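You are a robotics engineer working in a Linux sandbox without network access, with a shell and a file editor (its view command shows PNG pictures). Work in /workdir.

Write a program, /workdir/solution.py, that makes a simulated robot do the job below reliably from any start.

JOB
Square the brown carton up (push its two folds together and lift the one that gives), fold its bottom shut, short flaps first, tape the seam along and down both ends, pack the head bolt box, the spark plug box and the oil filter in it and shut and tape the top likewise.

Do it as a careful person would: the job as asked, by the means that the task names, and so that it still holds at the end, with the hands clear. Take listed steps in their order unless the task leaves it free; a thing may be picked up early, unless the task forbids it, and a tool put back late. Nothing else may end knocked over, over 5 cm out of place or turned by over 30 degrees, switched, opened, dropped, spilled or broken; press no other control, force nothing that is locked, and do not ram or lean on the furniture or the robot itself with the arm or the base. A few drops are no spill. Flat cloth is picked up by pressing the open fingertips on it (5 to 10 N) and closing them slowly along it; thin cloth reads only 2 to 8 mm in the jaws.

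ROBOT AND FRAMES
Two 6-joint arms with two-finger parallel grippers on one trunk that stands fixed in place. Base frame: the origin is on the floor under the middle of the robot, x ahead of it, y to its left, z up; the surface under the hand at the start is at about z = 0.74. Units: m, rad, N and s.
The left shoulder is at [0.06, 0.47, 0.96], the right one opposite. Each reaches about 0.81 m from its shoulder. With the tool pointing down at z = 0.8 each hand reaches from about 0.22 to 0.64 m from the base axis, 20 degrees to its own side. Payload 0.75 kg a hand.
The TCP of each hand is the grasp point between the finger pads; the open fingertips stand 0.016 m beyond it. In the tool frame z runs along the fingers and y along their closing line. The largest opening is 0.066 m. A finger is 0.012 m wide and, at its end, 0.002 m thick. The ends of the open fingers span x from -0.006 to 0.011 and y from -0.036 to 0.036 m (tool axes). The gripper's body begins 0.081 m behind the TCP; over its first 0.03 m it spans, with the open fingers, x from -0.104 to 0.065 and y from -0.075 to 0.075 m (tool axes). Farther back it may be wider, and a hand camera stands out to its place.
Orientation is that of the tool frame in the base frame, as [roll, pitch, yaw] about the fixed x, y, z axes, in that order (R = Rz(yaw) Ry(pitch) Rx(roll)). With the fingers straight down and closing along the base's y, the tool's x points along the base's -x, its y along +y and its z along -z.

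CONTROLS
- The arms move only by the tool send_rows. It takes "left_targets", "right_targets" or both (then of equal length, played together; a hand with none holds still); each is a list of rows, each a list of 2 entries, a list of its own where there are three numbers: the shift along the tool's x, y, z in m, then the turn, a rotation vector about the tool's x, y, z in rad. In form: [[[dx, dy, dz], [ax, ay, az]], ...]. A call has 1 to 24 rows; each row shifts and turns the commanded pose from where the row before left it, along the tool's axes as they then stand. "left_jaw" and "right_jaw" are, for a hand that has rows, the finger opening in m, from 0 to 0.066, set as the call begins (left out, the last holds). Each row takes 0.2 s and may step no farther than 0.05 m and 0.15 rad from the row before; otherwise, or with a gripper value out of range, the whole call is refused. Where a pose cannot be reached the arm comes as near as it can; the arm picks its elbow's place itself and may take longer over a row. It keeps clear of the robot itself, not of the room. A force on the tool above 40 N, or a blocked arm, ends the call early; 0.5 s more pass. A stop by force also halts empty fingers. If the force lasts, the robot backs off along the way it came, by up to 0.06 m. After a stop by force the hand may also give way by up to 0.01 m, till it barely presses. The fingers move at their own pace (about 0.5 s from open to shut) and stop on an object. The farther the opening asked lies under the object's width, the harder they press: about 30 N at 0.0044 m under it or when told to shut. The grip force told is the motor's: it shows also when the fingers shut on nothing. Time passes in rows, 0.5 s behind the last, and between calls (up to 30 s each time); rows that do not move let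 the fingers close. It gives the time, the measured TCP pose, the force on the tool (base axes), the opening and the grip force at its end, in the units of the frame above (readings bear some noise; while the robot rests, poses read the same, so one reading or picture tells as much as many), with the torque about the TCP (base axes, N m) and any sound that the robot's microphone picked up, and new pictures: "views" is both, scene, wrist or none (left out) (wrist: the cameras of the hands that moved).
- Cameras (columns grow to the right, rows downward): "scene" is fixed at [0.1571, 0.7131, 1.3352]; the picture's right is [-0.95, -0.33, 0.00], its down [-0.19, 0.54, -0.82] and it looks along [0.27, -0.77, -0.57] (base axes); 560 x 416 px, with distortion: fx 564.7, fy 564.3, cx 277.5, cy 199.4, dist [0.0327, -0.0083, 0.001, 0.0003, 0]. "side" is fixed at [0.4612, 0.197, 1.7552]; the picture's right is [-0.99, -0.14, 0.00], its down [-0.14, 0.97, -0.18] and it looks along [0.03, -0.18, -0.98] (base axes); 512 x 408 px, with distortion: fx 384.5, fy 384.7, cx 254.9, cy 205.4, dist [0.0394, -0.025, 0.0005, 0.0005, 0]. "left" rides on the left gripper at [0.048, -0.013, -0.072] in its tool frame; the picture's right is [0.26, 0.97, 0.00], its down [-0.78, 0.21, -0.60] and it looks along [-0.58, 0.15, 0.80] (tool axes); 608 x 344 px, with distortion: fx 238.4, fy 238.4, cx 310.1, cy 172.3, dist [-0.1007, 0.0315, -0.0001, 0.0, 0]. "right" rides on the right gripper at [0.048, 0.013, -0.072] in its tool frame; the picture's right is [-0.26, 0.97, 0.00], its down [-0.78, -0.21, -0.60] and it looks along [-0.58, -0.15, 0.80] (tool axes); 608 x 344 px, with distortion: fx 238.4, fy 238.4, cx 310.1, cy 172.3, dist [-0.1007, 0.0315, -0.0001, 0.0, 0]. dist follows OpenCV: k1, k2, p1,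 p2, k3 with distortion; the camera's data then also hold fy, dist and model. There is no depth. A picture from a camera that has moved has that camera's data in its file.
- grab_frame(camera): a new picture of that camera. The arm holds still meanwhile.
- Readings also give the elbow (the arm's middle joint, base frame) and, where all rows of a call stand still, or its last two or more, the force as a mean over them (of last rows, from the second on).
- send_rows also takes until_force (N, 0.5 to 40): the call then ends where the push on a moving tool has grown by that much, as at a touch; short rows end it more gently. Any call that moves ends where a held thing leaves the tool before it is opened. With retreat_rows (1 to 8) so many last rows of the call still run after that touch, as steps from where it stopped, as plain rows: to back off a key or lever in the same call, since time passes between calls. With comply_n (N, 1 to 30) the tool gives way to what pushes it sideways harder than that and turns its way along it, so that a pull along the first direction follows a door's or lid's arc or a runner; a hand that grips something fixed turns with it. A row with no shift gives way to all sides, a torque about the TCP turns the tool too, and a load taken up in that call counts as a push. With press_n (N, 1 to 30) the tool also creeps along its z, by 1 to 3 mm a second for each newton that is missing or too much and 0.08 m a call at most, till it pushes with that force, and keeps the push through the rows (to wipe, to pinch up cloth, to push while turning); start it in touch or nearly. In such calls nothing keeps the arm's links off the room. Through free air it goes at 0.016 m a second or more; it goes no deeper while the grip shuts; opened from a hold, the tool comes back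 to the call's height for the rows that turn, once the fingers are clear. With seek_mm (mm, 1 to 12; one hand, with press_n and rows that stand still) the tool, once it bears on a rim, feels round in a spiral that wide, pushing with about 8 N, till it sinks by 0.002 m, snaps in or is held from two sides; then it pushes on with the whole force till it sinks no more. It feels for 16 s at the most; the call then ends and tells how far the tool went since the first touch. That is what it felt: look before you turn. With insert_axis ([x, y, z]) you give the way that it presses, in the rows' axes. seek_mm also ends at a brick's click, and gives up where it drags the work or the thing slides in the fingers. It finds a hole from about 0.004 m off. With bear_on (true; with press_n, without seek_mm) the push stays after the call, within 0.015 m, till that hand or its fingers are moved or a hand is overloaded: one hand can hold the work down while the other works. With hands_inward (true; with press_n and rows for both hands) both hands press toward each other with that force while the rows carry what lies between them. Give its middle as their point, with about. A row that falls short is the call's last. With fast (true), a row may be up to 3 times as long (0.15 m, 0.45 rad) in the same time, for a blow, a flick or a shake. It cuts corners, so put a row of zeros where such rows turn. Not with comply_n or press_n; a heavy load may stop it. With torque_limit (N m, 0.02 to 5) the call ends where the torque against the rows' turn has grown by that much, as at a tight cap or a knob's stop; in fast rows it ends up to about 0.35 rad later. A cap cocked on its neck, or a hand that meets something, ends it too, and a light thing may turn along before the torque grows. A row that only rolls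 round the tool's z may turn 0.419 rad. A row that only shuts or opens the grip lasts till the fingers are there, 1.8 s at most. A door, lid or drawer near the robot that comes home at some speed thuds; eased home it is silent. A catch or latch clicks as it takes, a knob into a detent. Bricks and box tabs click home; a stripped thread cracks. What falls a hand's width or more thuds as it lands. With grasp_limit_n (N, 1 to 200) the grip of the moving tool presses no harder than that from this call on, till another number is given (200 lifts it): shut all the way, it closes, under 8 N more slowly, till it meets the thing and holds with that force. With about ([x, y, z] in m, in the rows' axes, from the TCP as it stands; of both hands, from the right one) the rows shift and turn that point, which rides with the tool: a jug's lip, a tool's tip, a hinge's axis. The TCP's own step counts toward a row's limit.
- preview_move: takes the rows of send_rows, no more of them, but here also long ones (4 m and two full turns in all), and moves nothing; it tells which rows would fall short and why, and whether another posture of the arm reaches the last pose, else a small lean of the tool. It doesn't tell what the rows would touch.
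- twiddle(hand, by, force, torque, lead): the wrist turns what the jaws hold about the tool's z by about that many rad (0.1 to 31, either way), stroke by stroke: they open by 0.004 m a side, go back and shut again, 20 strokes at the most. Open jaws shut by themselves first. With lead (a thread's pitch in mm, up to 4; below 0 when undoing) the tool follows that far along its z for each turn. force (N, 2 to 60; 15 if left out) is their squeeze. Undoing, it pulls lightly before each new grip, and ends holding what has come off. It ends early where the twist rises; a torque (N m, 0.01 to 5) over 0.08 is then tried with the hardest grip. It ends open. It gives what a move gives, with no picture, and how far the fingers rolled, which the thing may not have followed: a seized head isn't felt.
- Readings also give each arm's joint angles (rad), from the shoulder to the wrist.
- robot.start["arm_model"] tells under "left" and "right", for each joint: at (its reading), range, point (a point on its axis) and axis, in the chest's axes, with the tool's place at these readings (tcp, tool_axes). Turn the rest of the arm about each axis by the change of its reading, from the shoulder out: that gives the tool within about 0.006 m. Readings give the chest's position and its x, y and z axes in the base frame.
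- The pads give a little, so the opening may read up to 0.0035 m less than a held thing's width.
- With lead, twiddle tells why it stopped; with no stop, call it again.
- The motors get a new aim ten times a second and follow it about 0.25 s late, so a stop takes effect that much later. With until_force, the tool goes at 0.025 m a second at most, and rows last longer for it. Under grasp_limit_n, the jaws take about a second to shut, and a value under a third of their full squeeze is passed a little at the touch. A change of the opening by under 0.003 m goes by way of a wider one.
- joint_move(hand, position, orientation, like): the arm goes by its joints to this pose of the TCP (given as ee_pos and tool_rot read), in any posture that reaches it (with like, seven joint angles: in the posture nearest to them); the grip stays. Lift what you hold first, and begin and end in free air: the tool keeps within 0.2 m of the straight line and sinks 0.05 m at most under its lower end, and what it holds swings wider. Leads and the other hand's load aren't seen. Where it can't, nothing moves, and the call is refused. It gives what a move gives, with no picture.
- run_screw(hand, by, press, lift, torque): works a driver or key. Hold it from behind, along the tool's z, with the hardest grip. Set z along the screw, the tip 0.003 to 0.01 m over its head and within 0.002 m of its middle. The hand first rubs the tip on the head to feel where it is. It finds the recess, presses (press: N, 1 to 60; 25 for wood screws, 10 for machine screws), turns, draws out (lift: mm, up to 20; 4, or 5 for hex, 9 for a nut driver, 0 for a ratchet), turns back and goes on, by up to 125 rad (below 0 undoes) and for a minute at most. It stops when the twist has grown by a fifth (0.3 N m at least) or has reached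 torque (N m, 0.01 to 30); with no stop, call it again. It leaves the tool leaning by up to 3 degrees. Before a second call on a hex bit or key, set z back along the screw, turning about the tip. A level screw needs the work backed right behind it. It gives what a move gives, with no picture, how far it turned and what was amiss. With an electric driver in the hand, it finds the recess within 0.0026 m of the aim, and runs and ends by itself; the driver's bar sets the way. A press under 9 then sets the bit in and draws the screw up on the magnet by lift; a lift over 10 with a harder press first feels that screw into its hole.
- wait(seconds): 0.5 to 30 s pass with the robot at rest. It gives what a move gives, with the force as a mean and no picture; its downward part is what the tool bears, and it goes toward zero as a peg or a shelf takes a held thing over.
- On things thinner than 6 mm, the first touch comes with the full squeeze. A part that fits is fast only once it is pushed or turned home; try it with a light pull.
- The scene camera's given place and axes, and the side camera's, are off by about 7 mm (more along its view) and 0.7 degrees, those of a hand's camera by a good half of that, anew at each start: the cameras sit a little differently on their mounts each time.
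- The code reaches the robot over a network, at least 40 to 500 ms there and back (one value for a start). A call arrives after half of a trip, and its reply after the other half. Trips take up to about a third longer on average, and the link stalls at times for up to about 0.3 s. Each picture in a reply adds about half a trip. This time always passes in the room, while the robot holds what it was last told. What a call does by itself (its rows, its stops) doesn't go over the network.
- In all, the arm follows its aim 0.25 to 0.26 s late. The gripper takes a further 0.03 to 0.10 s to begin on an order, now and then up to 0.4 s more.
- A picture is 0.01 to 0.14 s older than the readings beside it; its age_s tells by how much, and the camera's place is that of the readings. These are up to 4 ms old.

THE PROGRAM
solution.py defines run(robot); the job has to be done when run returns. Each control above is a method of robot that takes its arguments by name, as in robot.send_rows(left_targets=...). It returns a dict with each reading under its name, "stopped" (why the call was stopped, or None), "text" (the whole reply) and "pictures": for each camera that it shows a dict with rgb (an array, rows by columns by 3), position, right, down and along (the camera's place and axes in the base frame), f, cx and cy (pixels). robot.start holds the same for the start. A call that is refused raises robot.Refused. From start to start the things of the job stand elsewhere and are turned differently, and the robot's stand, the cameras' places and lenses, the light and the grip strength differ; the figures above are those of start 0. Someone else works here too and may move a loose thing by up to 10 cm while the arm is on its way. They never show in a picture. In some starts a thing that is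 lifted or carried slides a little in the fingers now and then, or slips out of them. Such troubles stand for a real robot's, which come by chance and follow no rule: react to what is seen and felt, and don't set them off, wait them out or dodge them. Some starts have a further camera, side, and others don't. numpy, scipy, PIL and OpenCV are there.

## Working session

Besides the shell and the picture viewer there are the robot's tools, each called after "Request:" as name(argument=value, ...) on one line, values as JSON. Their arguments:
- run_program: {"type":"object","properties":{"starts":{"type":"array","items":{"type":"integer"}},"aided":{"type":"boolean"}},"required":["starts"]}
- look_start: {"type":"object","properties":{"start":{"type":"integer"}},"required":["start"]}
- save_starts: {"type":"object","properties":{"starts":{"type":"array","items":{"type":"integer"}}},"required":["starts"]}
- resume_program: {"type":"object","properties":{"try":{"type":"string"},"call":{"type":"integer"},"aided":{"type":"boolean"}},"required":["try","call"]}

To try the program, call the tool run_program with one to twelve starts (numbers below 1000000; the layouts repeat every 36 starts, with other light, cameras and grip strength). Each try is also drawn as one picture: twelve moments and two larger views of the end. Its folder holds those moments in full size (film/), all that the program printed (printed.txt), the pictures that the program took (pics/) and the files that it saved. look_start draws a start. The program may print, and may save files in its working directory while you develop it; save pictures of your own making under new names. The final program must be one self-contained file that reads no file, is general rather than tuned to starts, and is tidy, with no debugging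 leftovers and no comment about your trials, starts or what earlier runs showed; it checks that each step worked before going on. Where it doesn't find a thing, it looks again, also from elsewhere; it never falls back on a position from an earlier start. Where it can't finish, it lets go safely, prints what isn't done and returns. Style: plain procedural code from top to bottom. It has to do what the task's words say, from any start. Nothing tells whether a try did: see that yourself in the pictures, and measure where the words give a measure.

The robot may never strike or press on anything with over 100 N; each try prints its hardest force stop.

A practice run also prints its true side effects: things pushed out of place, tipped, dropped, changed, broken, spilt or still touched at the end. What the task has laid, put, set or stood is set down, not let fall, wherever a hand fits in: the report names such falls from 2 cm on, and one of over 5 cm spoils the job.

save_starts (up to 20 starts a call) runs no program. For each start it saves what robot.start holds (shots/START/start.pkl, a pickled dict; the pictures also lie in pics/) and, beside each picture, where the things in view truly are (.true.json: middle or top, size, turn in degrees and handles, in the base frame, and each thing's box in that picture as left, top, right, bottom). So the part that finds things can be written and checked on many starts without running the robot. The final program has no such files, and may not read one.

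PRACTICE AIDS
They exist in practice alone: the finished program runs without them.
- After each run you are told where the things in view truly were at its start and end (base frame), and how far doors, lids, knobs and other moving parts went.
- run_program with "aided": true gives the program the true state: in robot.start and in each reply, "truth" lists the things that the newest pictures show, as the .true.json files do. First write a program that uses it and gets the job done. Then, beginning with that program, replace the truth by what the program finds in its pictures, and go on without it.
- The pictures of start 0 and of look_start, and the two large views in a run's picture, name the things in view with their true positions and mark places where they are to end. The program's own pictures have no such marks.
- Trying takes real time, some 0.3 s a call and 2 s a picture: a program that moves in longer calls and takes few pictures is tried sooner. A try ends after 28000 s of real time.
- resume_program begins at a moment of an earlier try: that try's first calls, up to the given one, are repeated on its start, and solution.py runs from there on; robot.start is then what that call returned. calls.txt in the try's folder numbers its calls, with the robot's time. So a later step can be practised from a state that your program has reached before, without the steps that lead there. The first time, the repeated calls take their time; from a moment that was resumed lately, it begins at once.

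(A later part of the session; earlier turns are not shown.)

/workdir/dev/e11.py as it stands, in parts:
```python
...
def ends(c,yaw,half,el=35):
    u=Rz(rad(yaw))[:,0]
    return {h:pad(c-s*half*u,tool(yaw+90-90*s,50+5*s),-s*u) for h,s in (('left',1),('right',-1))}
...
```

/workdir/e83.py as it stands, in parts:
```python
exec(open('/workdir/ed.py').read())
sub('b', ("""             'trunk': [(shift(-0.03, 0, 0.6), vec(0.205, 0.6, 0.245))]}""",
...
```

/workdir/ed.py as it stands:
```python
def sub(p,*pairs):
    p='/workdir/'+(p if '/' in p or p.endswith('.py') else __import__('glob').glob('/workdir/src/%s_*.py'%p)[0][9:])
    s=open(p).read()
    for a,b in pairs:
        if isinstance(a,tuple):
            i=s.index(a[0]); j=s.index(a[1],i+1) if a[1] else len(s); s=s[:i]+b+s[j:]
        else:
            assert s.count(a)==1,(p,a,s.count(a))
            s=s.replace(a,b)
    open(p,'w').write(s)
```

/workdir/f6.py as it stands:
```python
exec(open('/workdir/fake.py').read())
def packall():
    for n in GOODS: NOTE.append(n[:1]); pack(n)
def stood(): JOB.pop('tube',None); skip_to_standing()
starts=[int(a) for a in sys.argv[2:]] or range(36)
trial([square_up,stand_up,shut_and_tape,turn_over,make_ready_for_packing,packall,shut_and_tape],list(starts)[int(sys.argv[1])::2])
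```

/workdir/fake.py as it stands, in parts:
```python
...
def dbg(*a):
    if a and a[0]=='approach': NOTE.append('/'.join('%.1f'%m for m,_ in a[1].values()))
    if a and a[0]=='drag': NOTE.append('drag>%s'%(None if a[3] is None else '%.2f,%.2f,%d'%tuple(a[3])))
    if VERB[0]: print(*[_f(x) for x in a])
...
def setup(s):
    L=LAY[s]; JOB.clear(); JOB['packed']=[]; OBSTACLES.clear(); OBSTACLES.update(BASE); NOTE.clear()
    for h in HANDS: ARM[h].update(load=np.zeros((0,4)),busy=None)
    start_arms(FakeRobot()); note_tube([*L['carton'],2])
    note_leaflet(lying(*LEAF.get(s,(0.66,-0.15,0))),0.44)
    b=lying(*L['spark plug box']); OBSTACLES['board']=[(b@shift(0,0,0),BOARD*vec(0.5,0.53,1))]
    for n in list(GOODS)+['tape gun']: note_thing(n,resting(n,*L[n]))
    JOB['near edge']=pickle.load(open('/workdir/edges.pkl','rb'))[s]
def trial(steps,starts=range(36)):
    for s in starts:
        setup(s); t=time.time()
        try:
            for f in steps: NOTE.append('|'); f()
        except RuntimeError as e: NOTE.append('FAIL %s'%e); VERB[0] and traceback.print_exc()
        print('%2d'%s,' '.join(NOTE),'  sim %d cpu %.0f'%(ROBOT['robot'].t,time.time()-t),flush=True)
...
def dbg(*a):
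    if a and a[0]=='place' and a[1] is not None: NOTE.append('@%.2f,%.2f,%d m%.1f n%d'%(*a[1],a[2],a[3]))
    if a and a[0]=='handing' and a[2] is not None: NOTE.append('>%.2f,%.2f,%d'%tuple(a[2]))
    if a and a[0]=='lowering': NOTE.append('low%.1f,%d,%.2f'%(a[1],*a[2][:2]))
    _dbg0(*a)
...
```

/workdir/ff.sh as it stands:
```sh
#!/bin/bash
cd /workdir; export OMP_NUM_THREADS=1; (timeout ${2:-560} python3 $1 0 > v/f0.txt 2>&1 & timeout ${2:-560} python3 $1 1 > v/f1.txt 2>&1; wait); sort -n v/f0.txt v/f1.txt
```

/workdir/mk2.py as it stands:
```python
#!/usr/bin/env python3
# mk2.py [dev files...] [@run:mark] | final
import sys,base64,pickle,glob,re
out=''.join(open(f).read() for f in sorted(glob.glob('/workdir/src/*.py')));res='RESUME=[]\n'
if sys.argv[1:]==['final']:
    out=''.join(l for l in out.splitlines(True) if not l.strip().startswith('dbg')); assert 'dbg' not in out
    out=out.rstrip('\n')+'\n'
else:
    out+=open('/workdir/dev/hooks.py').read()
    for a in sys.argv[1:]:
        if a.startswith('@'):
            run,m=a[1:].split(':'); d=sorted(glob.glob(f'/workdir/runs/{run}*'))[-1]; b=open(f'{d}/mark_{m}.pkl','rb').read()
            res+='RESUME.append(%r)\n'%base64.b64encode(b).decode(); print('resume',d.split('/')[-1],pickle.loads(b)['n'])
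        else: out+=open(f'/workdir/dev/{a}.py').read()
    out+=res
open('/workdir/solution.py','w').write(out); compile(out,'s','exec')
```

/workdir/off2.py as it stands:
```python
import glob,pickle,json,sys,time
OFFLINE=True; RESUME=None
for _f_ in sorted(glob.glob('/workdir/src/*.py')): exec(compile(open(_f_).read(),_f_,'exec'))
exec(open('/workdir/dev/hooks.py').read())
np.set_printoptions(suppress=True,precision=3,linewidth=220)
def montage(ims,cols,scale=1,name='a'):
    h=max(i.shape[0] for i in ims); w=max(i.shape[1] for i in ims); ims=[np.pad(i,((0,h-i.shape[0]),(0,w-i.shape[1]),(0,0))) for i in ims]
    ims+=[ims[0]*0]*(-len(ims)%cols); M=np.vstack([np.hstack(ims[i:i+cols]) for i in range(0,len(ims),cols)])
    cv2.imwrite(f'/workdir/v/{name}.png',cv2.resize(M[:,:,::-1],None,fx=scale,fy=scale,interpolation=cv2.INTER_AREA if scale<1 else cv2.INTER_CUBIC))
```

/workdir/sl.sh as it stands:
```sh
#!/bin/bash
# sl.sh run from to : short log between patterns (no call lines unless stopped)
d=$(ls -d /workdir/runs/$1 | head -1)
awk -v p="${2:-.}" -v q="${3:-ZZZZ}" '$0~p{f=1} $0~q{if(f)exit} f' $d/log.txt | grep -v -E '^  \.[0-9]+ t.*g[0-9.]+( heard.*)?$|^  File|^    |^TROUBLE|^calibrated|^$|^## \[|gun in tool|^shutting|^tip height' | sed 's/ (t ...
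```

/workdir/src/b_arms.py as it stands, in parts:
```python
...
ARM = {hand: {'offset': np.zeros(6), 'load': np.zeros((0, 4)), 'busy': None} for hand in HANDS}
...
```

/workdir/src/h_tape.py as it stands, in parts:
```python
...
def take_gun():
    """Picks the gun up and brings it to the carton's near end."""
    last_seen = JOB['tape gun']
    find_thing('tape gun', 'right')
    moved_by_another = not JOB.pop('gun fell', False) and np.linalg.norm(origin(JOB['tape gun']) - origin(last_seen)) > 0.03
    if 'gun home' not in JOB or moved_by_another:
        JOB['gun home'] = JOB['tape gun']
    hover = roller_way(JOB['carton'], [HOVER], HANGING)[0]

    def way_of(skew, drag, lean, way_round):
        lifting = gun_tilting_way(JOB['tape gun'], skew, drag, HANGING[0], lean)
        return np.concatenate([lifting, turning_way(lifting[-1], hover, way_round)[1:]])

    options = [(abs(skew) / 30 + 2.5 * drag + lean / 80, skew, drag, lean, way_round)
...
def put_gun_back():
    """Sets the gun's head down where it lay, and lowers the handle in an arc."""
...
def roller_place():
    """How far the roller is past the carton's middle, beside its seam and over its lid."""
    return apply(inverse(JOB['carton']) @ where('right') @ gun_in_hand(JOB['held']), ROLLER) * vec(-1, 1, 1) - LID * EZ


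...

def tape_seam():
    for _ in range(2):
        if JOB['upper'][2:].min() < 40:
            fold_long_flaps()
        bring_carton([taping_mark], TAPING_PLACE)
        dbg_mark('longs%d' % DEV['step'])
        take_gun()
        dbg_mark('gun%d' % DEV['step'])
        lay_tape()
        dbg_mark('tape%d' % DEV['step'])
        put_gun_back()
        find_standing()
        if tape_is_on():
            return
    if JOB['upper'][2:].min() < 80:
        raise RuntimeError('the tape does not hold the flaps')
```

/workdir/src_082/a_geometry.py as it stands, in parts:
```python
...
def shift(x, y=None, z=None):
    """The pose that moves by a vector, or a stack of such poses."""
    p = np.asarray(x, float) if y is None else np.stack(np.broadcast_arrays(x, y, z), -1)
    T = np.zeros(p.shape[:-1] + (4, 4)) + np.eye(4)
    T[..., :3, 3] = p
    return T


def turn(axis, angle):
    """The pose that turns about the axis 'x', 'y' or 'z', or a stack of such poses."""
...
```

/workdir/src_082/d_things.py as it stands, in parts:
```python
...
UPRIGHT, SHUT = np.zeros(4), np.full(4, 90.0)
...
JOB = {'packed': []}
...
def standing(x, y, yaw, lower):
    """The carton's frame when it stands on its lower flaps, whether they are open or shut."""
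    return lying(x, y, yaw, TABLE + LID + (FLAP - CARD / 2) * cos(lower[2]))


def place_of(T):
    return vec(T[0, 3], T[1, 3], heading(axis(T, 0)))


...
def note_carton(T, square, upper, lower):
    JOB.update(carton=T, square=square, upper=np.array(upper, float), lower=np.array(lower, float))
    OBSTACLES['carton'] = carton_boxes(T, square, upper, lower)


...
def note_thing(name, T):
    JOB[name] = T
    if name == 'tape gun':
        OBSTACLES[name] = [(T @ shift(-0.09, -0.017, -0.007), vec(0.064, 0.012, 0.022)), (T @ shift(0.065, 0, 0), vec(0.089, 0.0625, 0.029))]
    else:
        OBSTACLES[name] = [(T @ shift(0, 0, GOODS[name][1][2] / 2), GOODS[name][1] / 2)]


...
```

```bash
cd /workdir; ./mk2.py; grep -n "at_taping_place" fake.py off2.py f6.py | head -3; cat > f10.py <<'E'
exec(open('/workdir/fake.py').read())
_d=dbg
def dbg(*a):
    if a and a[0]=='approach': NOTE.append(' '.join('%.2f%s'%(m,tuple(c)) for m,c in a[1].values()))
    if a and a[0]=='lowering': NOTE.append('low %.2f%s'%(a[1],tuple(a[2])))
def check_thing(*a): pass
def dbg_gun(*a): pass
def measure_held_gun(*a): return True
_o=opening
def opening(h): return 0.0216 if ARM[h]['jaw']==0 else _o(h)
def a():
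    JOB.pop('tube',None); note_carton(standing(0.39,-0.16,-42,UPRIGHT),90,[90,90,53,53],UPRIGHT); NOTE.append('%.2f,%.2f,%d'%tuple(place_of(JOB['tape gun']))); take_gun(); put_gun_back()
def b():
    T=JOB['gun home']; x=max(0.335,T[0,3]-0.09); note_thing('tape gun',shift(x-T[0,3],0,0)@T@turn('z',-10)); JOB['gun fell']=True; take_gun(); put_gun_back()
trial([a,b],range(int(sys.argv[1]),36,2))
E
time ./ff.sh f10.py 200
```

```text
fake.py:76:def at_taping_place(upper=SHUT,lower=UPRIGHT):
                                     ~~~~~~^^^^^^^
                                     ~~~~~~^^^^^^^
                       ~~~~~~~^^^^^^
                       ~~~~~~~^^^^^^
    ARM[hand]['jaw'] = opening(hand)
    ARM[hand]['jaw'] = opening(hand)
    def opening(h): return 0.0216 if ARM[h]['jaw']==0 else _o(h)
    def opening(h): return 0.0216 if ARM[h]['jaw']==0 else _o(h)
    trial([a,b],range(int(sys.argv[1]),36,2))
    trial([a,b],range(int(sys.argv[1]),36,2))
    ~~~~~^^^^^^^^^^^^^^^^^^^^^^^^^^^^^^^^^^^^
    ~~~~~^^^^^^^^^^^^^^^^^^^^^^^^^^^^^^^^^^^^
  File "/workdir/f10.py", line 10, in opening
  File "/workdir/f10.py", line 10, in opening
  File "/workdir/f10.py", line 15, in <module>
  File "/workdir/f10.py", line 15, in <module>
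  File "/workdir/src/b_arms.py", line 157, in start_arms
  File "/workdir/src/b_arms.py", line 157, in start_arms
  File "<string>", line 49, in setup
  File "<string>", line 49, in setup
  File "<string>", line 56, in trial
  File "<string>", line 56, in trial
  File "<string>", line 81, in setup
  File "<string>", line 81, in setup
KeyError: 'jaw'
KeyError: 'jaw'
Traceback (most recent call last):
Traceback (most recent call last):
real	0m0.752s
user	0m0.924s
sys	0m0.161s
```

```bash
cd /workdir; sed -i "s/ARM\[h\]\['jaw'\]==0/ARM[h].get('jaw')==0/" f10.py; time ./ff.sh f10.py 200 | cut -c1-220
```

```text
 0 | 0.45,-0.38,-1 0.94(-9, 0.12, 0, 1) low 0.85(-9, 0.08, 1) | 0.94(-6, 0.02, 25, 1) low 0.85(-9, 0.08, 1)   sim 95 cpu 1
 1 | 0.43,-0.43,-5 0.89(-12, 0.07, 0, 1) low 0.89(-15, 0.04, 1) | 0.92(-9, 0.02, 25, 1) low 0.89(-15, 0.04, 1)   sim 96 cpu 1
 2 | 0.44,-0.46,0 0.46(12, 0.02, 0, 0) low 0.45(15, 0, 0) | 0.70(-12, 0.02, 25, 1) low 0.45(15, 0, 0)   sim 111 cpu 1
 3 | 0.51,-0.47,-2 0.43(12, 0.07, 0, 0) low 0.51(15, 0.04, 0) | 0.66(-9, 0.02, 0, 1) low 0.51(15, 0.04, 0)   sim 109 cpu 1
 4 | 0.48,-0.47,-7 0.53(-9, 0.07, 0, 1) low 0.83(-15, 0.08, 1) | 0.54(-3, 0.02, 0, 1) low 0.83(-15, 0.08, 1)   sim 94 cpu 1
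 5 | 0.51,-0.53,-13 0.61(-12, 0.12, 0, 1) low 0.82(-15, 0.12, 1) | 0.99(-12, 0.07, 0, 1) low 0.82(-15, 0.12, 1)   sim 102 cpu 1
 6 | 0.41,-0.45,-16 0.83(-6, 0.02, 0, 1) low 0.73(-6, 0, 1) | 0.94(-6, 0.02, 25, 1) low 0.73(-6, 0, 1)   sim 96 cpu 1
 7 | 0.46,-0.43,-3 0.62(-9, 0.07, 0, 1) low 0.92(-15, 0.08, 1) | 1.00(-12, 0.02, 25, 1) low 0.92(-15, 0.08, 1)   sim 95 cpu 1
 8 | 0.48,-0.55,-7 0.69(12, 0.02, 0, 0) low 0.71(15, 0, 0) | 0.44(-12, 0.02, 0, 1) low 0.71(15, 0, 0)   sim 116 cpu 1
 9 | 0.58,-0.46,2 0.60(12, 0.12, 0, 0) low 0.82(15, 0.12, 0) | 0.80(-12, 0.12, 0, 1) low 0.82(15, 0.12, 0)   sim 109 cpu 1
10 | 0.45,-0.61,5 1.00(0, 0.02, 0, 0) low 0.97(0, 0, 0) | 0.95(6, 0.02, 0, 0) low 0.97(0, 0, 0)   sim 116 cpu 0
11 | 0.53,-0.56,29 1.00(0, 0.07, 0, 0) low 1.00(0, 0.08, 0) | 1.00(0, 0.02, 0, 0) low 1.00(0, 0.08, 0)   sim 109 cpu 0
12 | 0.44,-0.60,14 1.00(0, 0.02, 0, 0) low 1.00(0, 0, 0) | 1.00(0, 0.02, 0, 0) low 1.00(0, 0, 0)   sim 108 cpu 0
13 | 0.45,-0.47,1 0.62(12, 0.02, 0, 0) low 0.61(15, 0, 0) | 0.58(-12, 0.02, 25, 1) low 0.61(15, 0, 0)   sim 111 cpu 1
14 | 0.43,-0.49,-14 0.87(-12, 0.07, 0, 1) low 0.89(-15, 0.04, 1) | 0.98(-12, 0.02, 25, 1) low 0.89(-15, 0.04, 1)   sim 99 cpu 1
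15 | 0.48,-0.53,2 0.87(9, 0.02, 0, 0) low 0.62(6, 0, 0) | 0.27(6, 0.02, 0, 0) low 0.62(6, 0, 0)   sim 107 cpu 1
16 | 0.49,-0.43,16 0.78(6, 0.02, 0, 0) low 0.76(6, 0.04, 0) | 0.58(12, 0.02, 0, 0) low 0.76(6, 0.04, 0)   sim 102 cpu 1
17 | 0.45,-0.56,0 1.00(9, 0.02, 0, 0) low 1.00(12, 0, 0) | 0.78(12, 0.02, 25, 0) low 1.00(12, 0, 0)   sim 112 cpu 1
18 | 0.46,-0.49,-14 0.99(-12, 0.12, 0, 1) low 0.90(-12, 0.08, 1) | 1.00(-12, 0.02, 25, 1) low 0.90(-12, 0.08, 1)   sim 100 cpu 1
19 | 0.46,-0.43,19 1.00(9, 0.02, 0, 0) low 0.74(6, 0, 0) | 0.59(12, 0.02, 25, 0) low 0.74(6, 0, 0)   sim 103 cpu 1
20 | 0.47,-0.48,22 0.99(0, 0.02, 0, 0) low 1.00(0, 0.04, 0) | 0.49(0, 0.02, 0, 0) low 1.00(0, 0.04, 0)   sim 103 cpu 0
21 | 0.45,-0.57,1 0.93(6, 0.02, 0, 0) low 0.97(9, 0, 0) | 0.87(12, 0.02, 25, 0) low 0.97(9, 0, 0)   sim 111 cpu 1
22 | 0.50,-0.42,-11 0.79(-3, 0.12, 0, 1) low 0.79(-3, 0.12, 1) | 0.89(0, 0.02, 0, 1) low 0.79(-3, 0.12, 1)   sim 94 cpu 1
23 | 0.43,-0.56,-11 0.65(12, 0.02, 0, 0) low 0.64(15, 0, 0) | 0.41(12, 0.02, 25, 0) low 0.64(15, 0, 0)   sim 116 cpu 1
24 | 0.45,-0.42,0 0.66(-12, 0.07, 0, 1) low 0.68(-15, 0.04, 1) | 0.98(-12, 0.02, 25, 1) low 0.68(-15, 0.04, 1)   sim 96 cpu 1
25 | 0.39,-0.62,6 1.00(0, 0.02, 0, 0) low 1.00(0, 0, 0) | 0.95(0, 0.02, 0, 0) low 1.00(0, 0, 0)   sim 106 cpu 0
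26 | 0.43,-0.48,3 0.81(12, 0.02, 0, 0) low 0.87(15, 0.04, 0) | 0.41(12, 0.02, 25, 0) low 0.87(15, 0.04, 0)   sim 106 cpu 1
27 | 0.46,-0.47,3 0.74(12, 0.02, 0, 0) low 0.74(15, 0, 0) | 0.48(-12, 0.02, 25, 1) low 0.74(15, 0, 0)   sim 110 cpu 1
28 | 0.55,-0.51,-4 0.54(12, 0.07, 0, 0) low 0.69(15, 0.08, 0) | 0.74(-12, 0.07, 0, 1) low 0.69(15, 0.08, 0)   sim 110 cpu 1
29 | 0.44,-0.37,9 0.57(-12, 0.07, 0, 1) low 0.61(-15, 0.04, 1) | 1.00(-12, 0.02, 25, 1) low 0.61(-15, 0.04, 1)   sim 95 cpu 1
30 | 0.53,-0.42,13 0.87(12, 0.07, 0, 0) low 0.22(0, 0.08, 0) | 0.51(-12, 0.07, 0, 1) low 0.22(0, 0.08, 0)   sim 110 cpu 1
31 | 0.54,-0.48,-20 0.97(-3, 0.17, 0, 1) low 1.00(-3, 0.17, 1) | 1.00(0, 0.07, 0, 1) low 1.00(-3, 0.17, 1)   sim 97 cpu 0
32 | 0.44,-0.43,-13 0.92(-6, 0.07, 0, 1) low 0.81(-6, 0.04, 1) | 0.98(-6, 0.02, 25, 1) low 0.81(-6, 0.04, 1)   sim 96 cpu 1
33 | 0.57,-0.48,1 0.72(12, 0.12, 0, 0) low 0.93(15, 0.12, 0) | 0.58(-12, 0.07, 0, 1) low 0.93(15, 0.12, 0)   sim 109 cpu 1
34 | 0.43,-0.51,3 1.00(12, 0.02, 0, 0) low 0.96(15, 0, 0) | 0.58(12, 0.02, 25, 0) low 0.96(15, 0, 0)   sim 107 cpu 1
35 | 0.42,-0.61,-24 0.43(-12, 0.02, 0, 1) low 0.43(-15, 0, 1) | 0.57(-12, 0.02, 25, 1) low 0.43(-15, 0, 1)   sim 91 cpu 1
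real	0m15.128s
user	0m29.084s
sys	0m0.478s
```

```bash
cd /workdir; cat runs/07[5-9]*/printed.txt runs/08*/printed.txt | grep -E 'Trouble|Taking|Leaving' | sed 's/in row [0-9]*//; s/at [0-9]* N//' | cut -c1-110 | sort | uniq -c | sort -rn | head -30; grep -l 'has been moved' runs/*/printed.txt | while read f; do echo -n "${f:5:12}:$(grep 'has been moved' $f | awk '{printf "%s,",$3}') "; done
```

```text
     43 Trouble: it is out of reach or hemmed in
     39 Trouble: a move was cut short: stopped  (left hand): the force on the tool passed its limit  (the readings are
     19 Trouble: the long flaps are not folded in
     19 Trouble: the carton was not found as it should be
     17 Trouble: a move was cut short: stopped  (right hand): the force on the tool passed its limit  (the readings ar
     13 Trouble: a move was cut short: out of reach
      9 Trouble: a move was cut short: stopped  (right hand): the held thing left the tool; the commanded pose is now 
      9 Trouble: a move was cut short: stopped  (left hand): the arm was blocked; the commanded pose is now the measur
      7 Trouble: the right arm cannot follow its way
      7 Trouble: the oil filter has been moved
      6 Trouble: a move was cut short: stopped  (left hand): the held thing left the tool; the commanded pose is now t
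      5 Trouble: the oil filter cannot be brought within reach
      5 Trouble: the head bolt box is not in the fingers
      4 Trouble: the carton has been moved
      4 Taking another viewpoint: a move was cut short: out of reach
      3 Trouble: a finger slipped off its fold
      2 Trouble: the spark plug box has been moved
      2 Trouble: the oil filter was not found
      1 Trouble: the short flaps do not stay down
      1 Trouble: the head bolt box has been moved
      1 Trouble: the gun is not seen in the fingers
072_start0/p:%s,head, 080_start36/:carton, 080_start37/:carton, 080_start57/:carton, 081_start53/:oil, 081_start57/:spark, 081_start64/:oil,oil,oil,oil,oil, 081_start98/:carton, 082_start42/:oil, 082_start71/:spark, 082_start98/:head, 
```

```bash
cd /workdir; for r in 080_start36 080_start37 080_start57 081_start98; do echo $r; grep -E 'MARK|CHECK|Error' runs/$r/log.txt | grep -B3 -m1 'carton has been moved' | cut -c1-120; done; for r in 082_start{45,98,71,42,46,55}; do echo $r; NB=1 W=150 ./sl.sh $r 'MARK s8' 'MARK longs9' | grep -E 'place|##' | awk 'NR<=4 || /shut /' ; grep -h '^TAPE' runs/$r/log.txt | wc -l; done
```

```text
080_start36
MARK oiin 562 real 1897 s cpu 80
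MARK s8 562 real 1897 s cpu 80
CHECK [-6.625  3.466  2.512] share 0.6325
    raise RuntimeError('the carton has been moved')
080_start37
MARK longs9 1022 real 3475 s cpu 156
MARK gun9 1039 real 3537 s cpu 156
CHECK [ 4.714  6.964 -0.133] share 0.625
    raise RuntimeError('the carton has been moved')
080_start57
MARK longs9 650 real 1938 s cpu 104
MARK gun9 668 real 1999 s cpu 105
CHECK [ 4.366  7.689 -0.593] share 0.5392
    raise RuntimeError('the carton has been moved')
081_start98
MARK oiin 611 real 1514 s cpu 72
MARK s8 611 real 1514 s cpu 72
CHECK [-6.068  4.99   0.129] share 0.6647
    raise RuntimeError('the carton has been moved')
082_start45
place [ 0.41 -0.15 -42. ] 0.3671 80
## carried (0.463 -0.101 0.792) -44 90 bT=-70 fT=0 lT=0 rT=0
## set 1 (0.463 -0.101 0.792) -44 90 bT=-70 fT=0 lT=0 rT=0
## (0.463 -0.101 0.792) -44 90 bT=-70 fT=0 lT=0 rT=0
## shut (0.463 -0.097 0.792) -44 90 bT=90 fT=87 lT=91 rT=95
4
082_start98
place [ 0.39 -0.17 -42. ] 0.41 74
## carried (0.441 -0.114 0.792) -45 90 bT=-60 fT=-1 lT=0 rT=0
## set 1 (0.441 -0.114 0.792) -45 90 bT=-60 fT=-1 lT=0 rT=0
## (0.441 -0.114 0.792) -45 90 bT=-60 fT=-1 lT=0 rT=0
## shut (0.444 -0.11 0.792) -45 90 bT=90 fT=84 lT=98 rT=90
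4
082_start71
place [ 0.41 -0.13 -42. ] 0.3671 80
## carried (0.456 -0.078 0.792) -44 90 bT=-69 fT=0 lT=0 rT=0
## set 1 (0.456 -0.078 0.792) -44 90 bT=-69 fT=0 lT=0 rT=0
## (0.454 -0.077 0.792) -44 90 bT=-69 fT=0 lT=0 rT=0
## shut (0.435 -0.109 0.792) -42 90 bT=90 fT=90 lT=91 rT=97
4
082_start42
place [ 0.41 -0.17 -42. ] 0.3671 80
## carried (0.462 -0.124 0.792) -47 90 bT=-70 fT=0 lT=0 rT=0
## set 1 (0.462 -0.124 0.792) -47 90 bT=-70 fT=0 lT=0 rT=0
## (0.462 -0.124 0.792) -46 90 bT=-70 fT=0 lT=0 rT=0
## shut (0.441 -0.113 0.792) -46 90 bT=90 fT=90 lT=91 rT=96
4
082_start46
place [ 0.39 -0.17 -42. ] 0.41 74
## carried (0.437 -0.126 0.792) -45 90 bT=-70 fT=0 lT=0 rT=0
## set 1 (0.437 -0.125 0.792) -45 90 bT=-70 fT=0 lT=0 rT=0
## (0.437 -0.125 0.792) -45 90 bT=-70 fT=0 lT=0 rT=0
## shut (0.44 -0.124 0.792) -48 90 bT=90 fT=83 lT=90 rT=98
4
082_start55
place [ 0.41 -0.17 -42. ] 0.3671 80
## carried (0.458 -0.121 0.792) -45 90 bT=-73 fT=-1 lT=0 rT=0
## set 1 (0.458 -0.121 0.792) -44 90 bT=-73 fT=-1 lT=0 rT=0
## (0.457 -0.12 0.792) -44 90 bT=-73 fT=-1 lT=0 rT=0
## shut (0.435 -0.107 0.792) -44 90 bT=90 fT=90 lT=91 rT=98
7
```

View /workdir/runs/082_start98/film.png

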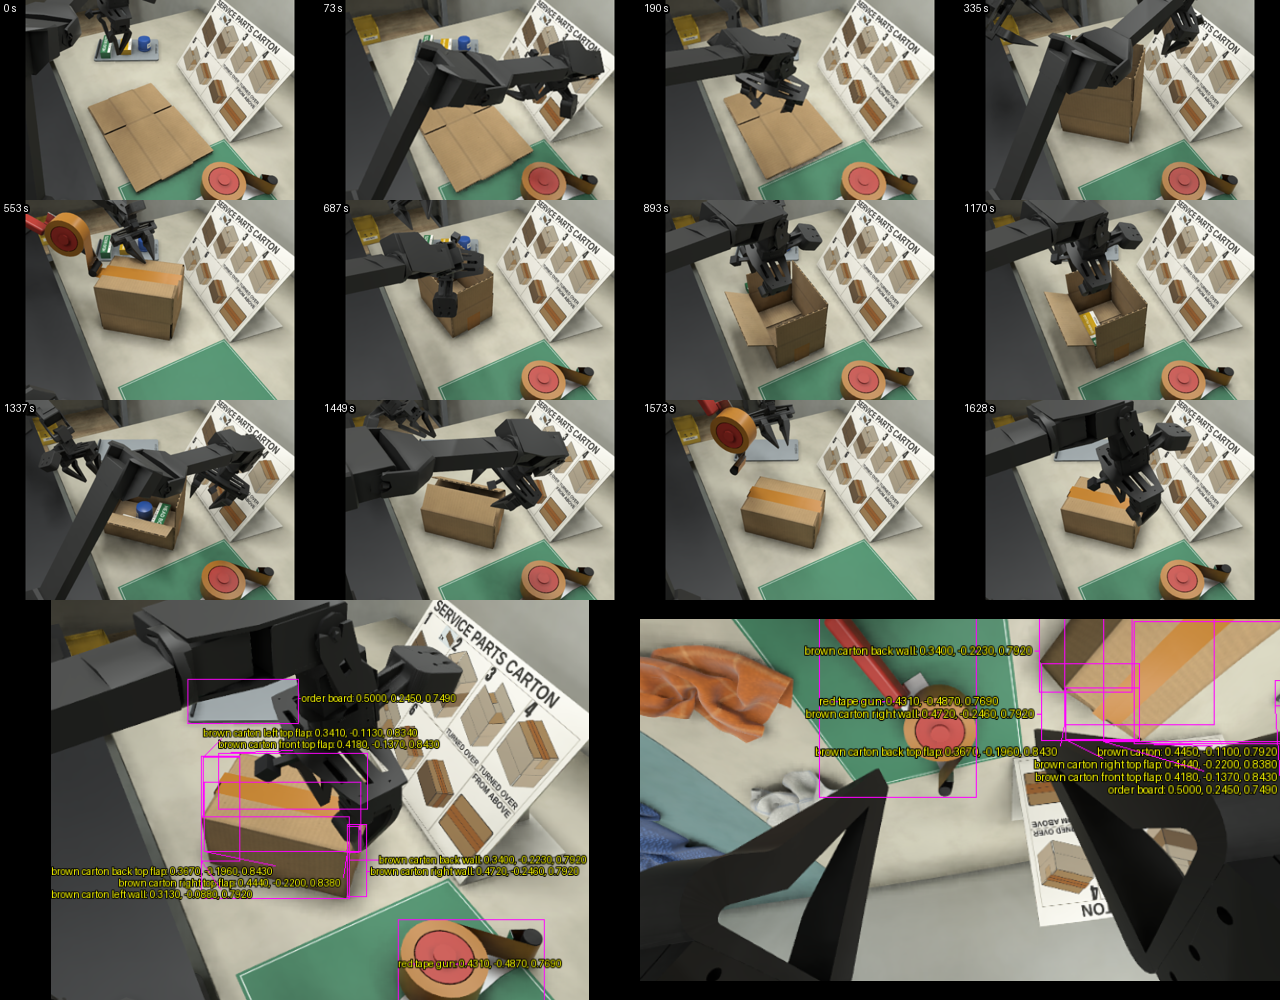

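```bash
cd /workdir; awk '/MARK s8/{f=1} /MARK longs9/{if(f)exit} f' runs/082_start71/log.txt | awk '/## raised/{f=1} f' | grep -v -E '^CARTON|^shutting' | sed 's/ [bflr]B=[-0-9]*//g; s/ [blr]w=[0-9]*//g; s/ r\[[^]]*\]//g' | cut -c1-150 | head -40; NB=1 W=200 ./sl.sh 082_start55 'MARK s2' 'MARK s3' | grep -E 'TAPE|MARK|!!|CARTON'; NB=1 W=200 ./sl.sh 082_start55 'MARK s8' | grep -E 'TAPE|MARK|!!|CARTON'
```

```text
## raised (0.435 -0.109 0.792) -42 90 bT=-4 fT=2 lT=90 rT=97
  .678 t1158 r [ 0.343 -0.247  0.841] e[-1 -3 -2] F[-10  -6   4] g0.0
## shutting (0.435 -0.109 0.792) -42 90 bT=9 fT=3 lT=90 rT=97
  .680 t1159 l [ 0.437 -0.108  0.915] e[ 7  4 -1] F[-6 18 -1] g0.0
## shutting (0.435 -0.109 0.792) -42 90 bT=9 fT=9 lT=90 rT=97
  .682 t1160 l [ 0.431 -0.117  0.914] e[11  7 -1] F[-6 20  1] g0.0
## shutting (0.435 -0.109 0.793) -42 90 bT=10 fT=16 lT=90 rT=97
  .684 t1161 l [ 0.428 -0.123  0.914] e[14  7  0] F[-4 19  1] g0.0
## shutting (0.435 -0.109 0.792) -42 90 bT=11 fT=21 lT=90 rT=97
  .686 t1162 l [ 0.418 -0.136  0.912] e[15  6  6] F[-4 18  4] g0.0
## shutting (0.435 -0.109 0.792) -42 90 bT=11 fT=35 lT=90 rT=97
  .688 t1163 l [ 0.408 -0.146  0.892] e[11  3  8] F[1 1 6] g0.0
## shutting (0.435 -0.109 0.792) -42 90 bT=11 fT=56 lT=90 rT=97
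  .690 t1164 l [ 0.408 -0.146  0.87 ] e[ 7 -1 13] F[ 2 -3  8] g0.0
## shutting (0.435 -0.109 0.792) -42 90 bT=11 fT=76 lT=90 rT=97
  .692 t1167 r [ 0.338 -0.251  0.912] e[-1 -3 -1] F[-2  0 -6] g0.0
## shutting (0.435 -0.109 0.792) -42 90 bT=-4 fT=78 lT=90 rT=97
  .694 t1168 r [ 0.344 -0.245  0.914] e[-2 -4 -2] F[-9 -4  2] g0.0
## shutting (0.435 -0.109 0.792) -42 90 bT=1 fT=78 lT=90 rT=97
  .696 t1168 r [ 0.35  -0.238  0.912] e[-1 -3 -3] F[-11  -4   1] g0.0
## shutting (0.435 -0.109 0.792) -42 90 bT=9 fT=79 lT=90 rT=97
  .698 t1169 r [ 0.355 -0.232  0.91 ] e[-3 -4 -3] F[-10  -5   1] g0.0
## shutting (0.435 -0.109 0.792) -42 90 bT=16 fT=79 lT=90 rT=97
  .700 t1170 r [ 0.366 -0.219  0.902] e[-3 -3 -3] F[-10  -5   2] g0.0
## shutting (0.435 -0.109 0.792) -42 90 bT=36 fT=79 lT=90 rT=97
  .702 t1172 r [ 0.378 -0.205  0.882] e[-1 -2 -1] F[-9 -6  6] g0.0
## shutting (0.435 -0.109 0.792) -42 90 bT=64 fT=80 lT=90 rT=97
  .704 t1173 r [ 0.379 -0.205  0.858] e[1 0 1] F[2 2 9] g0.0
## shutting (0.435 -0.109 0.792) -42 90 bT=90 fT=80 lT=90 rT=97
  .706 t1174 l [ 0.407 -0.145  0.864] e[ 6 -1 10] F[ 1 -2  7] g0.0 r [ 0.379 -0.204  0.858] e[1 0 4] F[ 2  0 12] g0.0
  .707 t1174 l [ 0.407 -0.145  0.861] e[ 5 -1 10] F[ 1 -1  8] g0.0
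  .708 t1175 l [ 0.407 -0.146  0.858] e[ 5 -1 10] F[-1  4  7] g0.0
  .709 t1176 l [ 0.407 -0.146  0.857] e[ 6 -2 12] F[-2  4 10] g0.0
## shut (0.435 -0.109 0.792) -42 90 bT=90 fT=90 lT=91 rT=97
  .712 t1207 l [ 0.412 -0.133  0.957] e[1 0 1] F[ 0  0 -5] g0.0 r [ 0.368 -0.218  0.955] e[-1 -2  0] F[-1  0 -6] g0.0
  .713 t1210 l [ 0.333 -0.055  1.021] e[-3  0  2] F[  6 -15   1] g65.9
  .715 t1212 r [ 0.379 -0.322  1.007] e[0 0 0] F[-1  0 -7] g65.9
##  (0.435 -0.109 0.792) -42 90 bT=43 fT=53 lT=90 rT=97
place None 0.7765 0
MARK s2 161 real 499 s cpu 14
CARTON [ 0.391 -0.155 -41.612 87.986 0.364 2.925 0.729 0.846] share 0.8405 fits 8
CARTON [ 0.381 -0.145 -42.633 91.702 91. 97.008 -0.675 0.38 ] share 0.8661 fits 2
CARTON [ 0.368 -0.175 -40.748 87.167 91. 100.919 1.414 0.012] share 0.7707 fits 8
CARTON [ 0.369 -0.172 -41.495 87.194 93.398 99.439 52.47 52.96 ] share 0.8519 fits 2
MARK longs3 273 real 767 s cpu 27
MARK gun3 290 real 808 s cpu 28
MARK tape3 352 real 982 s cpu 31
CARTON [ 0.373 -0.177 -40.368 88.788 86.102 92.276 90.318 83.652] share 0.8249 fits 8
TAPE left [0.4 0.38 0.37 0.37 0.38 0.37 0.38 0.37 0.38 0.38 0.37 0.37 0.37 0.36 0.35 0.35 0.37 0.41 0.4 0.38] 0.177 0
TAPE right [0.19 0.19 0.19 0.19 0.2 0.19 0.36 0.39 0.38 0.38 0.38 0.39 0.39 0.38 0.38 0.38 0.37 0.36 0.36 0.36] 0.1984 1
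MARK s8 640 real 1680 s cpu 81
CARTON [ 0.411 -0.178 -44.69 91.441 0.789 1.787 -74.519 1.804] share 0.8529 fits 2
CARTON [ 0.388 -0.177 -43.025 91.934 -0.978 0.768 -71.669 -1.018] share 0.8917 fits 2
CARTON [ 0.386 -0.172 -43.863 92.577 90.085 44.999 -73.093 -1.163] share 0.8454 fits 8
CARTON [ 0.385 -0.169 -44.53 92.415 93.153 45.94 -73.521 -1.283] share 0.866 fits 2
CARTON [ 0.388 -0.165 -45.363 93.063 96.215 9.886 39.681 52.872] share 0.8384 fits 8
MARK longs9 781 real 2104 s cpu 96
MARK gun9 799 real 2147 s cpu 96
MARK tape9 873 real 2344 s cpu 99
CARTON [ 0.418 -0.194 -40.66 92.742 81.92 84.179 98.091 96.401] share 0.8683 fits 2
TAPE left [0. 0. 0. 0. 0.01 0.03 0.38 0.36 0.36 0.35 0.34 0.33 0.32 0.3 0.28 0.26 0.23 0.21 0.2 0.17] 0.2023 1
TAPE left [-0. 0. 0. 0.01 0. 0.02 0.26 0.26 0.27 0.28 0.29 0.3 0.31 0.31 0.31 0.31 0.32 0.32 0.32 0.32] 0.2002 1
TAPE left [0. 0. 0. 0. 0. 0.02 0.38 0.37 0.37 0.36 0.36 0.35 0.33 0.33 0.31 0.3 0.29 0.34 0.32 0.3 ] 0.1857 0
MARK longs9 902 real 2403 s cpu 103
MARK gun9 918 real 2439 s cpu 103
MARK tape9 986 real 2593 s cpu 105
CARTON [ 0.419 -0.194 -40.476 94. 86.952 88.578 85.908 85.422] share 0.8571 fits 2
TAPE left [0.24 0.22 0.21 0.21 0.2 0.18 0.38 0.37 0.37 0.37 0.35 0.34 0.34 0.33 0.32 0.31 0.3 0.34 0.33 0.3 ] 0.1806 0
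TAPE right [0.16 0.16 0.15 0.15 0.15 0.16 0.38 0.38 0.37 0.37 0.38 0.38 0.37 0.37 0.38 0.37 0.37 0.37 0.36 0.36] 0.2045 1
MARK s9 1012 real 2642 s cpu 106
```

```bash
cd /workdir; cat > e84.py <<'E'
exec(open('/workdir/ed.py').read())
sub('h', ("def tape_seam():\n    for _ in range(2):", "def tape_seam():\n    for _ in range(3):"),
 ("""        raise RuntimeError('the tape does not hold the flaps')""", """        raise RuntimeError('the tape does not hold the flaps')
    print('In doubt: the flaps are taped shut, but the tape is not seen down both ends.')"""))
E
python3 e84.py; cat > dev/quiet.py <<'E'
def dbg_truth(tag='', cam=None): dbg('#', tag)
def dbg_gun(tag): dbg('# gun', tag, roller_place() * 1000 if 'held' in JOB else '')
def dbg_part(name, hand, tag): dbg('PART', name, hand, tag, opening(hand) * 1000)
E
./mk2.py quiet; rm -rf src_083; cp -r src src_083
```

```text
(no output)
```

Request:
run_program(starts=[50,38,39,43,47,84,49,51,52,54,56,58], aided=true)

```text
start 50: the program ran to its end; ended at 1613 s after 739 calls; force stops 0; side effects: none; picture: runs/083_start50/film.png
truly, at the start (base frame, m): brown carton middle [0.471, -0.15, 0.742], turned -87.0 degrees; head bolt box middle [0.498, 0.287, 0.763], turned 14.0 degrees; brown carton inside top [0.426, -0.152, 0.818], turned -87.0 degrees; spark plug box middle [0.517, 0.209, 0.761], turned 14.0 degrees; oil filter middle [0.535, 0.132, 0.775], turned 14.0 degrees; brown carton left bottom flap middle [0.384, -0.12, 0.748], turned to 0.0 degrees (shut 90.0, open 0.0); brown carton front bottom flap middle [0.382, -0.155, 0.742], turned to 0.0 degrees (shut 90.0, open 0.0); order board middle [0.518, 0.204, 0.749], turned 14.0 degrees; brown carton back bottom flap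 middle [0.39, -0.305, 0.751], turned to 0.0 degrees (shut 90.0, open 0.0); brown carton left wall middle [0.469, -0.115, 0.748], turned to 2.0 degrees (shut 90.0, open 0.0); brown carton right bottom flap middle [0.396, -0.339, 0.744], turned to -0.0 degrees (shut 90.0, open 0.0); brown carton back wall middle [0.479, -0.3, 0.751], turned to 178.0 degrees (shut 90.0, open 0.0); brown carton left top flap middle [0.554, -0.11, 0.748], turned to 0.0 degrees (shut 90.0, open 0.0); brown carton front top flap middle [0.559, -0.145, 0.742], turned to 0.0 degrees (shut 90.0, open 0.0); brown carton back top flap middle [0.568, -0.295, 0.751], turned to 0.0 degrees (shut 90.0, open 0.0); brown carton right top flap middle [0.566, -0.33, 0.744], turned to -0.0 degrees (shut 90.0, open 0.0)
truly, at the end (base frame, m): brown carton middle [0.446, -0.111, 0.792], turned -43.0 degrees; head bolt box middle [0.429, -0.197, 0.762], turned -132.0 degrees; brown carton inside top [0.394, -0.167, 0.748], turned -43.0 degrees; spark plug box middle [0.35, -0.177, 0.76], turned 140.0 degrees; oil filter middle [0.41, -0.14, 0.77], turned -162.0 degrees; brown carton back top flap middle [0.372, -0.2, 0.843], turned to 90.3 degrees (shut 90.0, open 0.0); brown carton right top flap middle [0.45, -0.221, 0.834], turned to 97.7 degrees (shut 90.0, open 0.0); brown carton back wall middle [0.346, -0.228, 0.792], turned to 92.5 degrees (shut 90.0, open 0.0); red tape gun middle [0.435, -0.489, 0.769], turned -29.0 degrees; brown carton right wall middle [0.478, -0.245, 0.792], turned to 87.5 degrees (shut 90.0, open 0.0); brown carton front top flap middle [0.42, -0.139, 0.843], turned to 90.4 degrees (shut 90.0, open 0.0); brown carton left top flap middle [0.343, -0.118, 0.838], turned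 to 91.8 degrees (shut 90.0, open 0.0); brown carton back bottom flap middle [0.372, -0.2, 0.742], turned to 90.0 degrees (shut 90.0, open 0.0); brown carton left wall middle [0.314, -0.094, 0.792], turned to 87.5 degrees (shut 90.0, open 0.0); brown carton front bottom flap middle [0.42, -0.139, 0.742], turned to 90.0 degrees (shut 90.0, open 0.0); brown carton left bottom flap middle [0.343, -0.118, 0.745], turned to 89.7 degrees (shut 90.0, open 0.0)
truly, parts that move: brown carton left bottom flap turns from 90 (shut) to 0 (open) degrees: 0 at the start, 0 to 159.6 on the way, 89.7 at the end; brown carton front bottom flap turns from 90 (shut) to 0 (open) degrees: 0 at the start, 0 to 90.5 on the way, 90 at the end; brown carton back bottom flap turns from 90 (shut) to 0 (open) degrees: 0 at the start, -0.9 to 90.5 on the way, 90 at the end; brown carton left wall turns from 90 (shut) to 0 (open) degrees: 2 at the start, 2 to 135 on the way, 87.5 at the end; brown carton right bottom flap turns from 90 (shut) to 0 (open) degrees: -0 at the start, -0 to 162.9 on the way, 89.7 at the end; brown carton back wall turns from 90 (shut) to 0 (open) degrees: 178 at the start, 45 to 178 on the way, 92.5 at the end; brown carton left top flap turns from 90 (shut) to 0 (open) degrees: 0 at the start, 0 to 149.4 on the way, 91.8 at the end; brown carton front top flap turns from 90 (shut) to 0 (open) degrees: 0 at the start, -1.8 to 90.4 on the way, 90.4 at the end
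The carton is packed and taped.

start 38: the program ran to its end; ended at 1389 s after 680 calls; force stops 0; side effects: none; picture: runs/083_start38/film.png
truly, at the start (base frame, m): brown carton middle [0.407, -0.069, 0.742], turned -89.0 degrees; head bolt box middle [0.355, 0.182, 0.763], turned 138.0 degrees; brown carton inside top [0.363, -0.069, 0.818], turned -89.0 degrees; spark plug box middle [0.408, 0.241, 0.761], turned 138.0 degrees; oil filter middle [0.461, 0.3, 0.775], turned 138.0 degrees; order board middle [0.412, 0.245, 0.749], turned 138.0 degrees; brown carton left bottom flap middle [0.322, -0.035, 0.748], turned to 0.0 degrees (shut 90.0, open 0.0); brown carton front bottom flap middle [0.318, -0.07, 0.742], turned to 0.0 degrees (shut 90.0, open 0.0); brown carton left wall middle [0.407, -0.034, 0.748], turned to 2.0 degrees (shut 90.0, open 0.0); brown carton back bottom flap middle [0.32, -0.22, 0.751], turned to 0.0 degrees (shut 90.0, open 0.0); brown carton back wall middle [0.409, -0.219, 0.751], turned to 178.0 degrees (shut 90.0, open 0.0); brown carton right bottom flap middle [0.324, -0.255, 0.744], turned to -0.0 degrees (shut 90.0, open 0.0); brown carton left top flap middle [0.492, -0.033, 0.748], turned to 0.0 degrees (shut 90.0, open 0.0); brown carton right wall middle [0.409, -0.254, 0.744], turned to 2.0 degrees (shut 90.0, open 0.0); brown carton front top flap middle [0.496, -0.068, 0.742], turned to 0.0 degrees (shut 90.0, open 0.0); brown carton back top flap middle [0.498, -0.218, 0.751], turned to 0.0 degrees (shut 90.0, open 0.0)
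truly, at the end (base frame, m): brown carton middle [0.444, -0.126, 0.792], turned -46.0 degrees; head bolt box middle [0.423, -0.214, 0.762], turned -136.0 degrees; brown carton inside top [0.389, -0.179, 0.748], turned -46.0 degrees; spark plug box middle [0.346, -0.188, 0.759], turned -45.0 degrees; oil filter middle [0.403, -0.155, 0.77], turned 133.0 degrees; brown carton back top flap middle [0.365, -0.21, 0.843], turned to 90.2 degrees (shut 90.0, open 0.0); brown carton right top flap middle [0.44, -0.236, 0.839], turned to 90.1 degrees (shut 90.0, open 0.0); red tape gun middle [0.433, -0.462, 0.769], turned 16.0 degrees; brown carton back wall middle [0.337, -0.237, 0.792], turned to 92.5 degrees (shut 90.0, open 0.0); brown carton right wall middle [0.468, -0.262, 0.792], turned to 87.5 degrees (shut 90.0, open 0.0); brown carton front top flap middle [0.416, -0.152, 0.843], turned to 90.3 degrees (shut 90.0, open 0.0); brown carton left top flap middle [0.341, -0.127, 0.839], turned to 90.6 degrees (shut 90.0, open 0.0); order board middle [0.412, 0.245, 0.749], turned 138.0 degrees; brown carton back bottom flap middle [0.365, -0.21, 0.742], turned to 90.0 degrees (shut 90.0, open 0.0); brown carton left wall middle [0.313, -0.101, 0.792], turned to 87.5 degrees (shut 90.0, open 0.0); brown carton front bottom flap middle [0.416, -0.152, 0.742], turned to 90.0 degrees (shut 90.0, open 0.0)
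truly, parts that move: brown carton left bottom flap turns from 90 (shut) to 0 (open) degrees: 0 at the start, 0 to 158.4 on the way, 89.7 at the end; brown carton front bottom flap turns from 90 (shut) to 0 (open) degrees: 0 at the start, 0 to 90.4 on the way, 90 at the end; brown carton left wall turns from 90 (shut) to 0 (open) degrees: 2 at the start, 2 to 135 on the way, 87.5 at the end; brown carton back bottom flap turns from 90 (shut) to 0 (open) degrees: 0 at the start, 0 to 90.6 on the way, 90 at the end; brown carton back wall turns from 90 (shut) to 0 (open) degrees: 178 at the start, 45 to 178 on the way, 92.5 at the end; brown carton right bottom flap turns from 90 (shut) to 0 (open) degrees: -0 at the start, -0 to 162.6 on the way, 89.7 at the end; brown carton left top flap turns from 90 (shut) to 0 (open) degrees: 0 at the start, 0 to 149.5 on the way, 90.6 at the end; brown carton right wall turns from 90 (shut) to 0 (open) degrees: 2 at the start, 2 to 135 on the way, 87.5 at the end
The carton is packed and taped.

start 39: the program ran to its end; ended at 1833 s after 937 calls; force stops 6, the hardest at 40 N; side effects: none; picture: runs/083_start39/film.png
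truly, at the start (base frame, m): brown carton middle [0.384, -0.124, 0.742], turned -86.0 degrees; head bolt box middle [0.62, 0.177, 0.763], turned -93.0 degrees; brown carton inside top [0.34, -0.127, 0.818], turned -86.0 degrees; spark plug box middle [0.54, 0.18, 0.761], turned -93.0 degrees; oil filter middle [0.461, 0.184, 0.775], turned -93.0 degrees; brown carton left bottom flap middle [0.297, -0.095, 0.748], turned to 0.0 degrees (shut 90.0, open 0.0); brown carton left wall middle [0.382, -0.089, 0.748], turned to 2.0 degrees (shut 90.0, open 0.0); brown carton front bottom flap middle [0.296, -0.13, 0.742], turned to 0.0 degrees (shut 90.0, open 0.0); brown carton back bottom flap middle [0.306, -0.28, 0.751], turned to 0.0 degrees (shut 90.0, open 0.0); brown carton left top flap middle [0.467, -0.083, 0.748], turned to 0.0 degrees (shut 90.0, open 0.0); brown carton back wall middle [0.395, -0.274, 0.751], turned to 178.0 degrees (shut 90.0, open 0.0); brown carton front top flap middle [0.473, -0.118, 0.742], turned to 0.0 degrees (shut 90.0, open 0.0); brown carton right bottom flap middle [0.313, -0.315, 0.744], turned to -0.0 degrees (shut 90.0, open 0.0); brown carton right wall middle [0.397, -0.309, 0.744], turned to 2.0 degrees (shut 90.0, open 0.0); brown carton back top flap middle [0.483, -0.268, 0.751], turned to 0.0 degrees (shut 90.0, open 0.0); brown carton right top flap middle [0.482, -0.303, 0.744], turned to -0.0 degrees (shut 90.0, open 0.0)
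truly, at the end (base frame, m): brown carton middle [0.477, -0.086, 0.792], turned -43.0 degrees; head bolt box middle [0.458, -0.17, 0.762], turned -133.0 degrees; spark plug box middle [0.381, -0.152, 0.76], turned 137.0 degrees; oil filter middle [0.433, -0.119, 0.772], turned -46.0 degrees; brown carton back top flap middle [0.403, -0.175, 0.843], turned to 90.3 degrees (shut 90.0, open 0.0); brown carton back wall middle [0.377, -0.203, 0.792], turned to 92.5 degrees (shut 90.0, open 0.0); brown carton right top flap middle [0.48, -0.196, 0.835], turned to 96.5 degrees (shut 90.0, open 0.0); red tape gun middle [0.515, -0.472, 0.769], turned 13.0 degrees; brown carton right wall middle [0.509, -0.221, 0.792], turned to 87.5 degrees (shut 90.0, open 0.0); brown carton front top flap middle [0.451, -0.114, 0.843], turned to 90.4 degrees (shut 90.0, open 0.0); brown carton left top flap middle [0.374, -0.094, 0.838], turned to 91.5 degrees (shut 90.0, open 0.0); brown carton back bottom flap middle [0.403, -0.175, 0.742], turned to 90.0 degrees (shut 90.0, open 0.0); brown carton left wall middle [0.345, -0.069, 0.792], turned to 87.5 degrees (shut 90.0, open 0.0)
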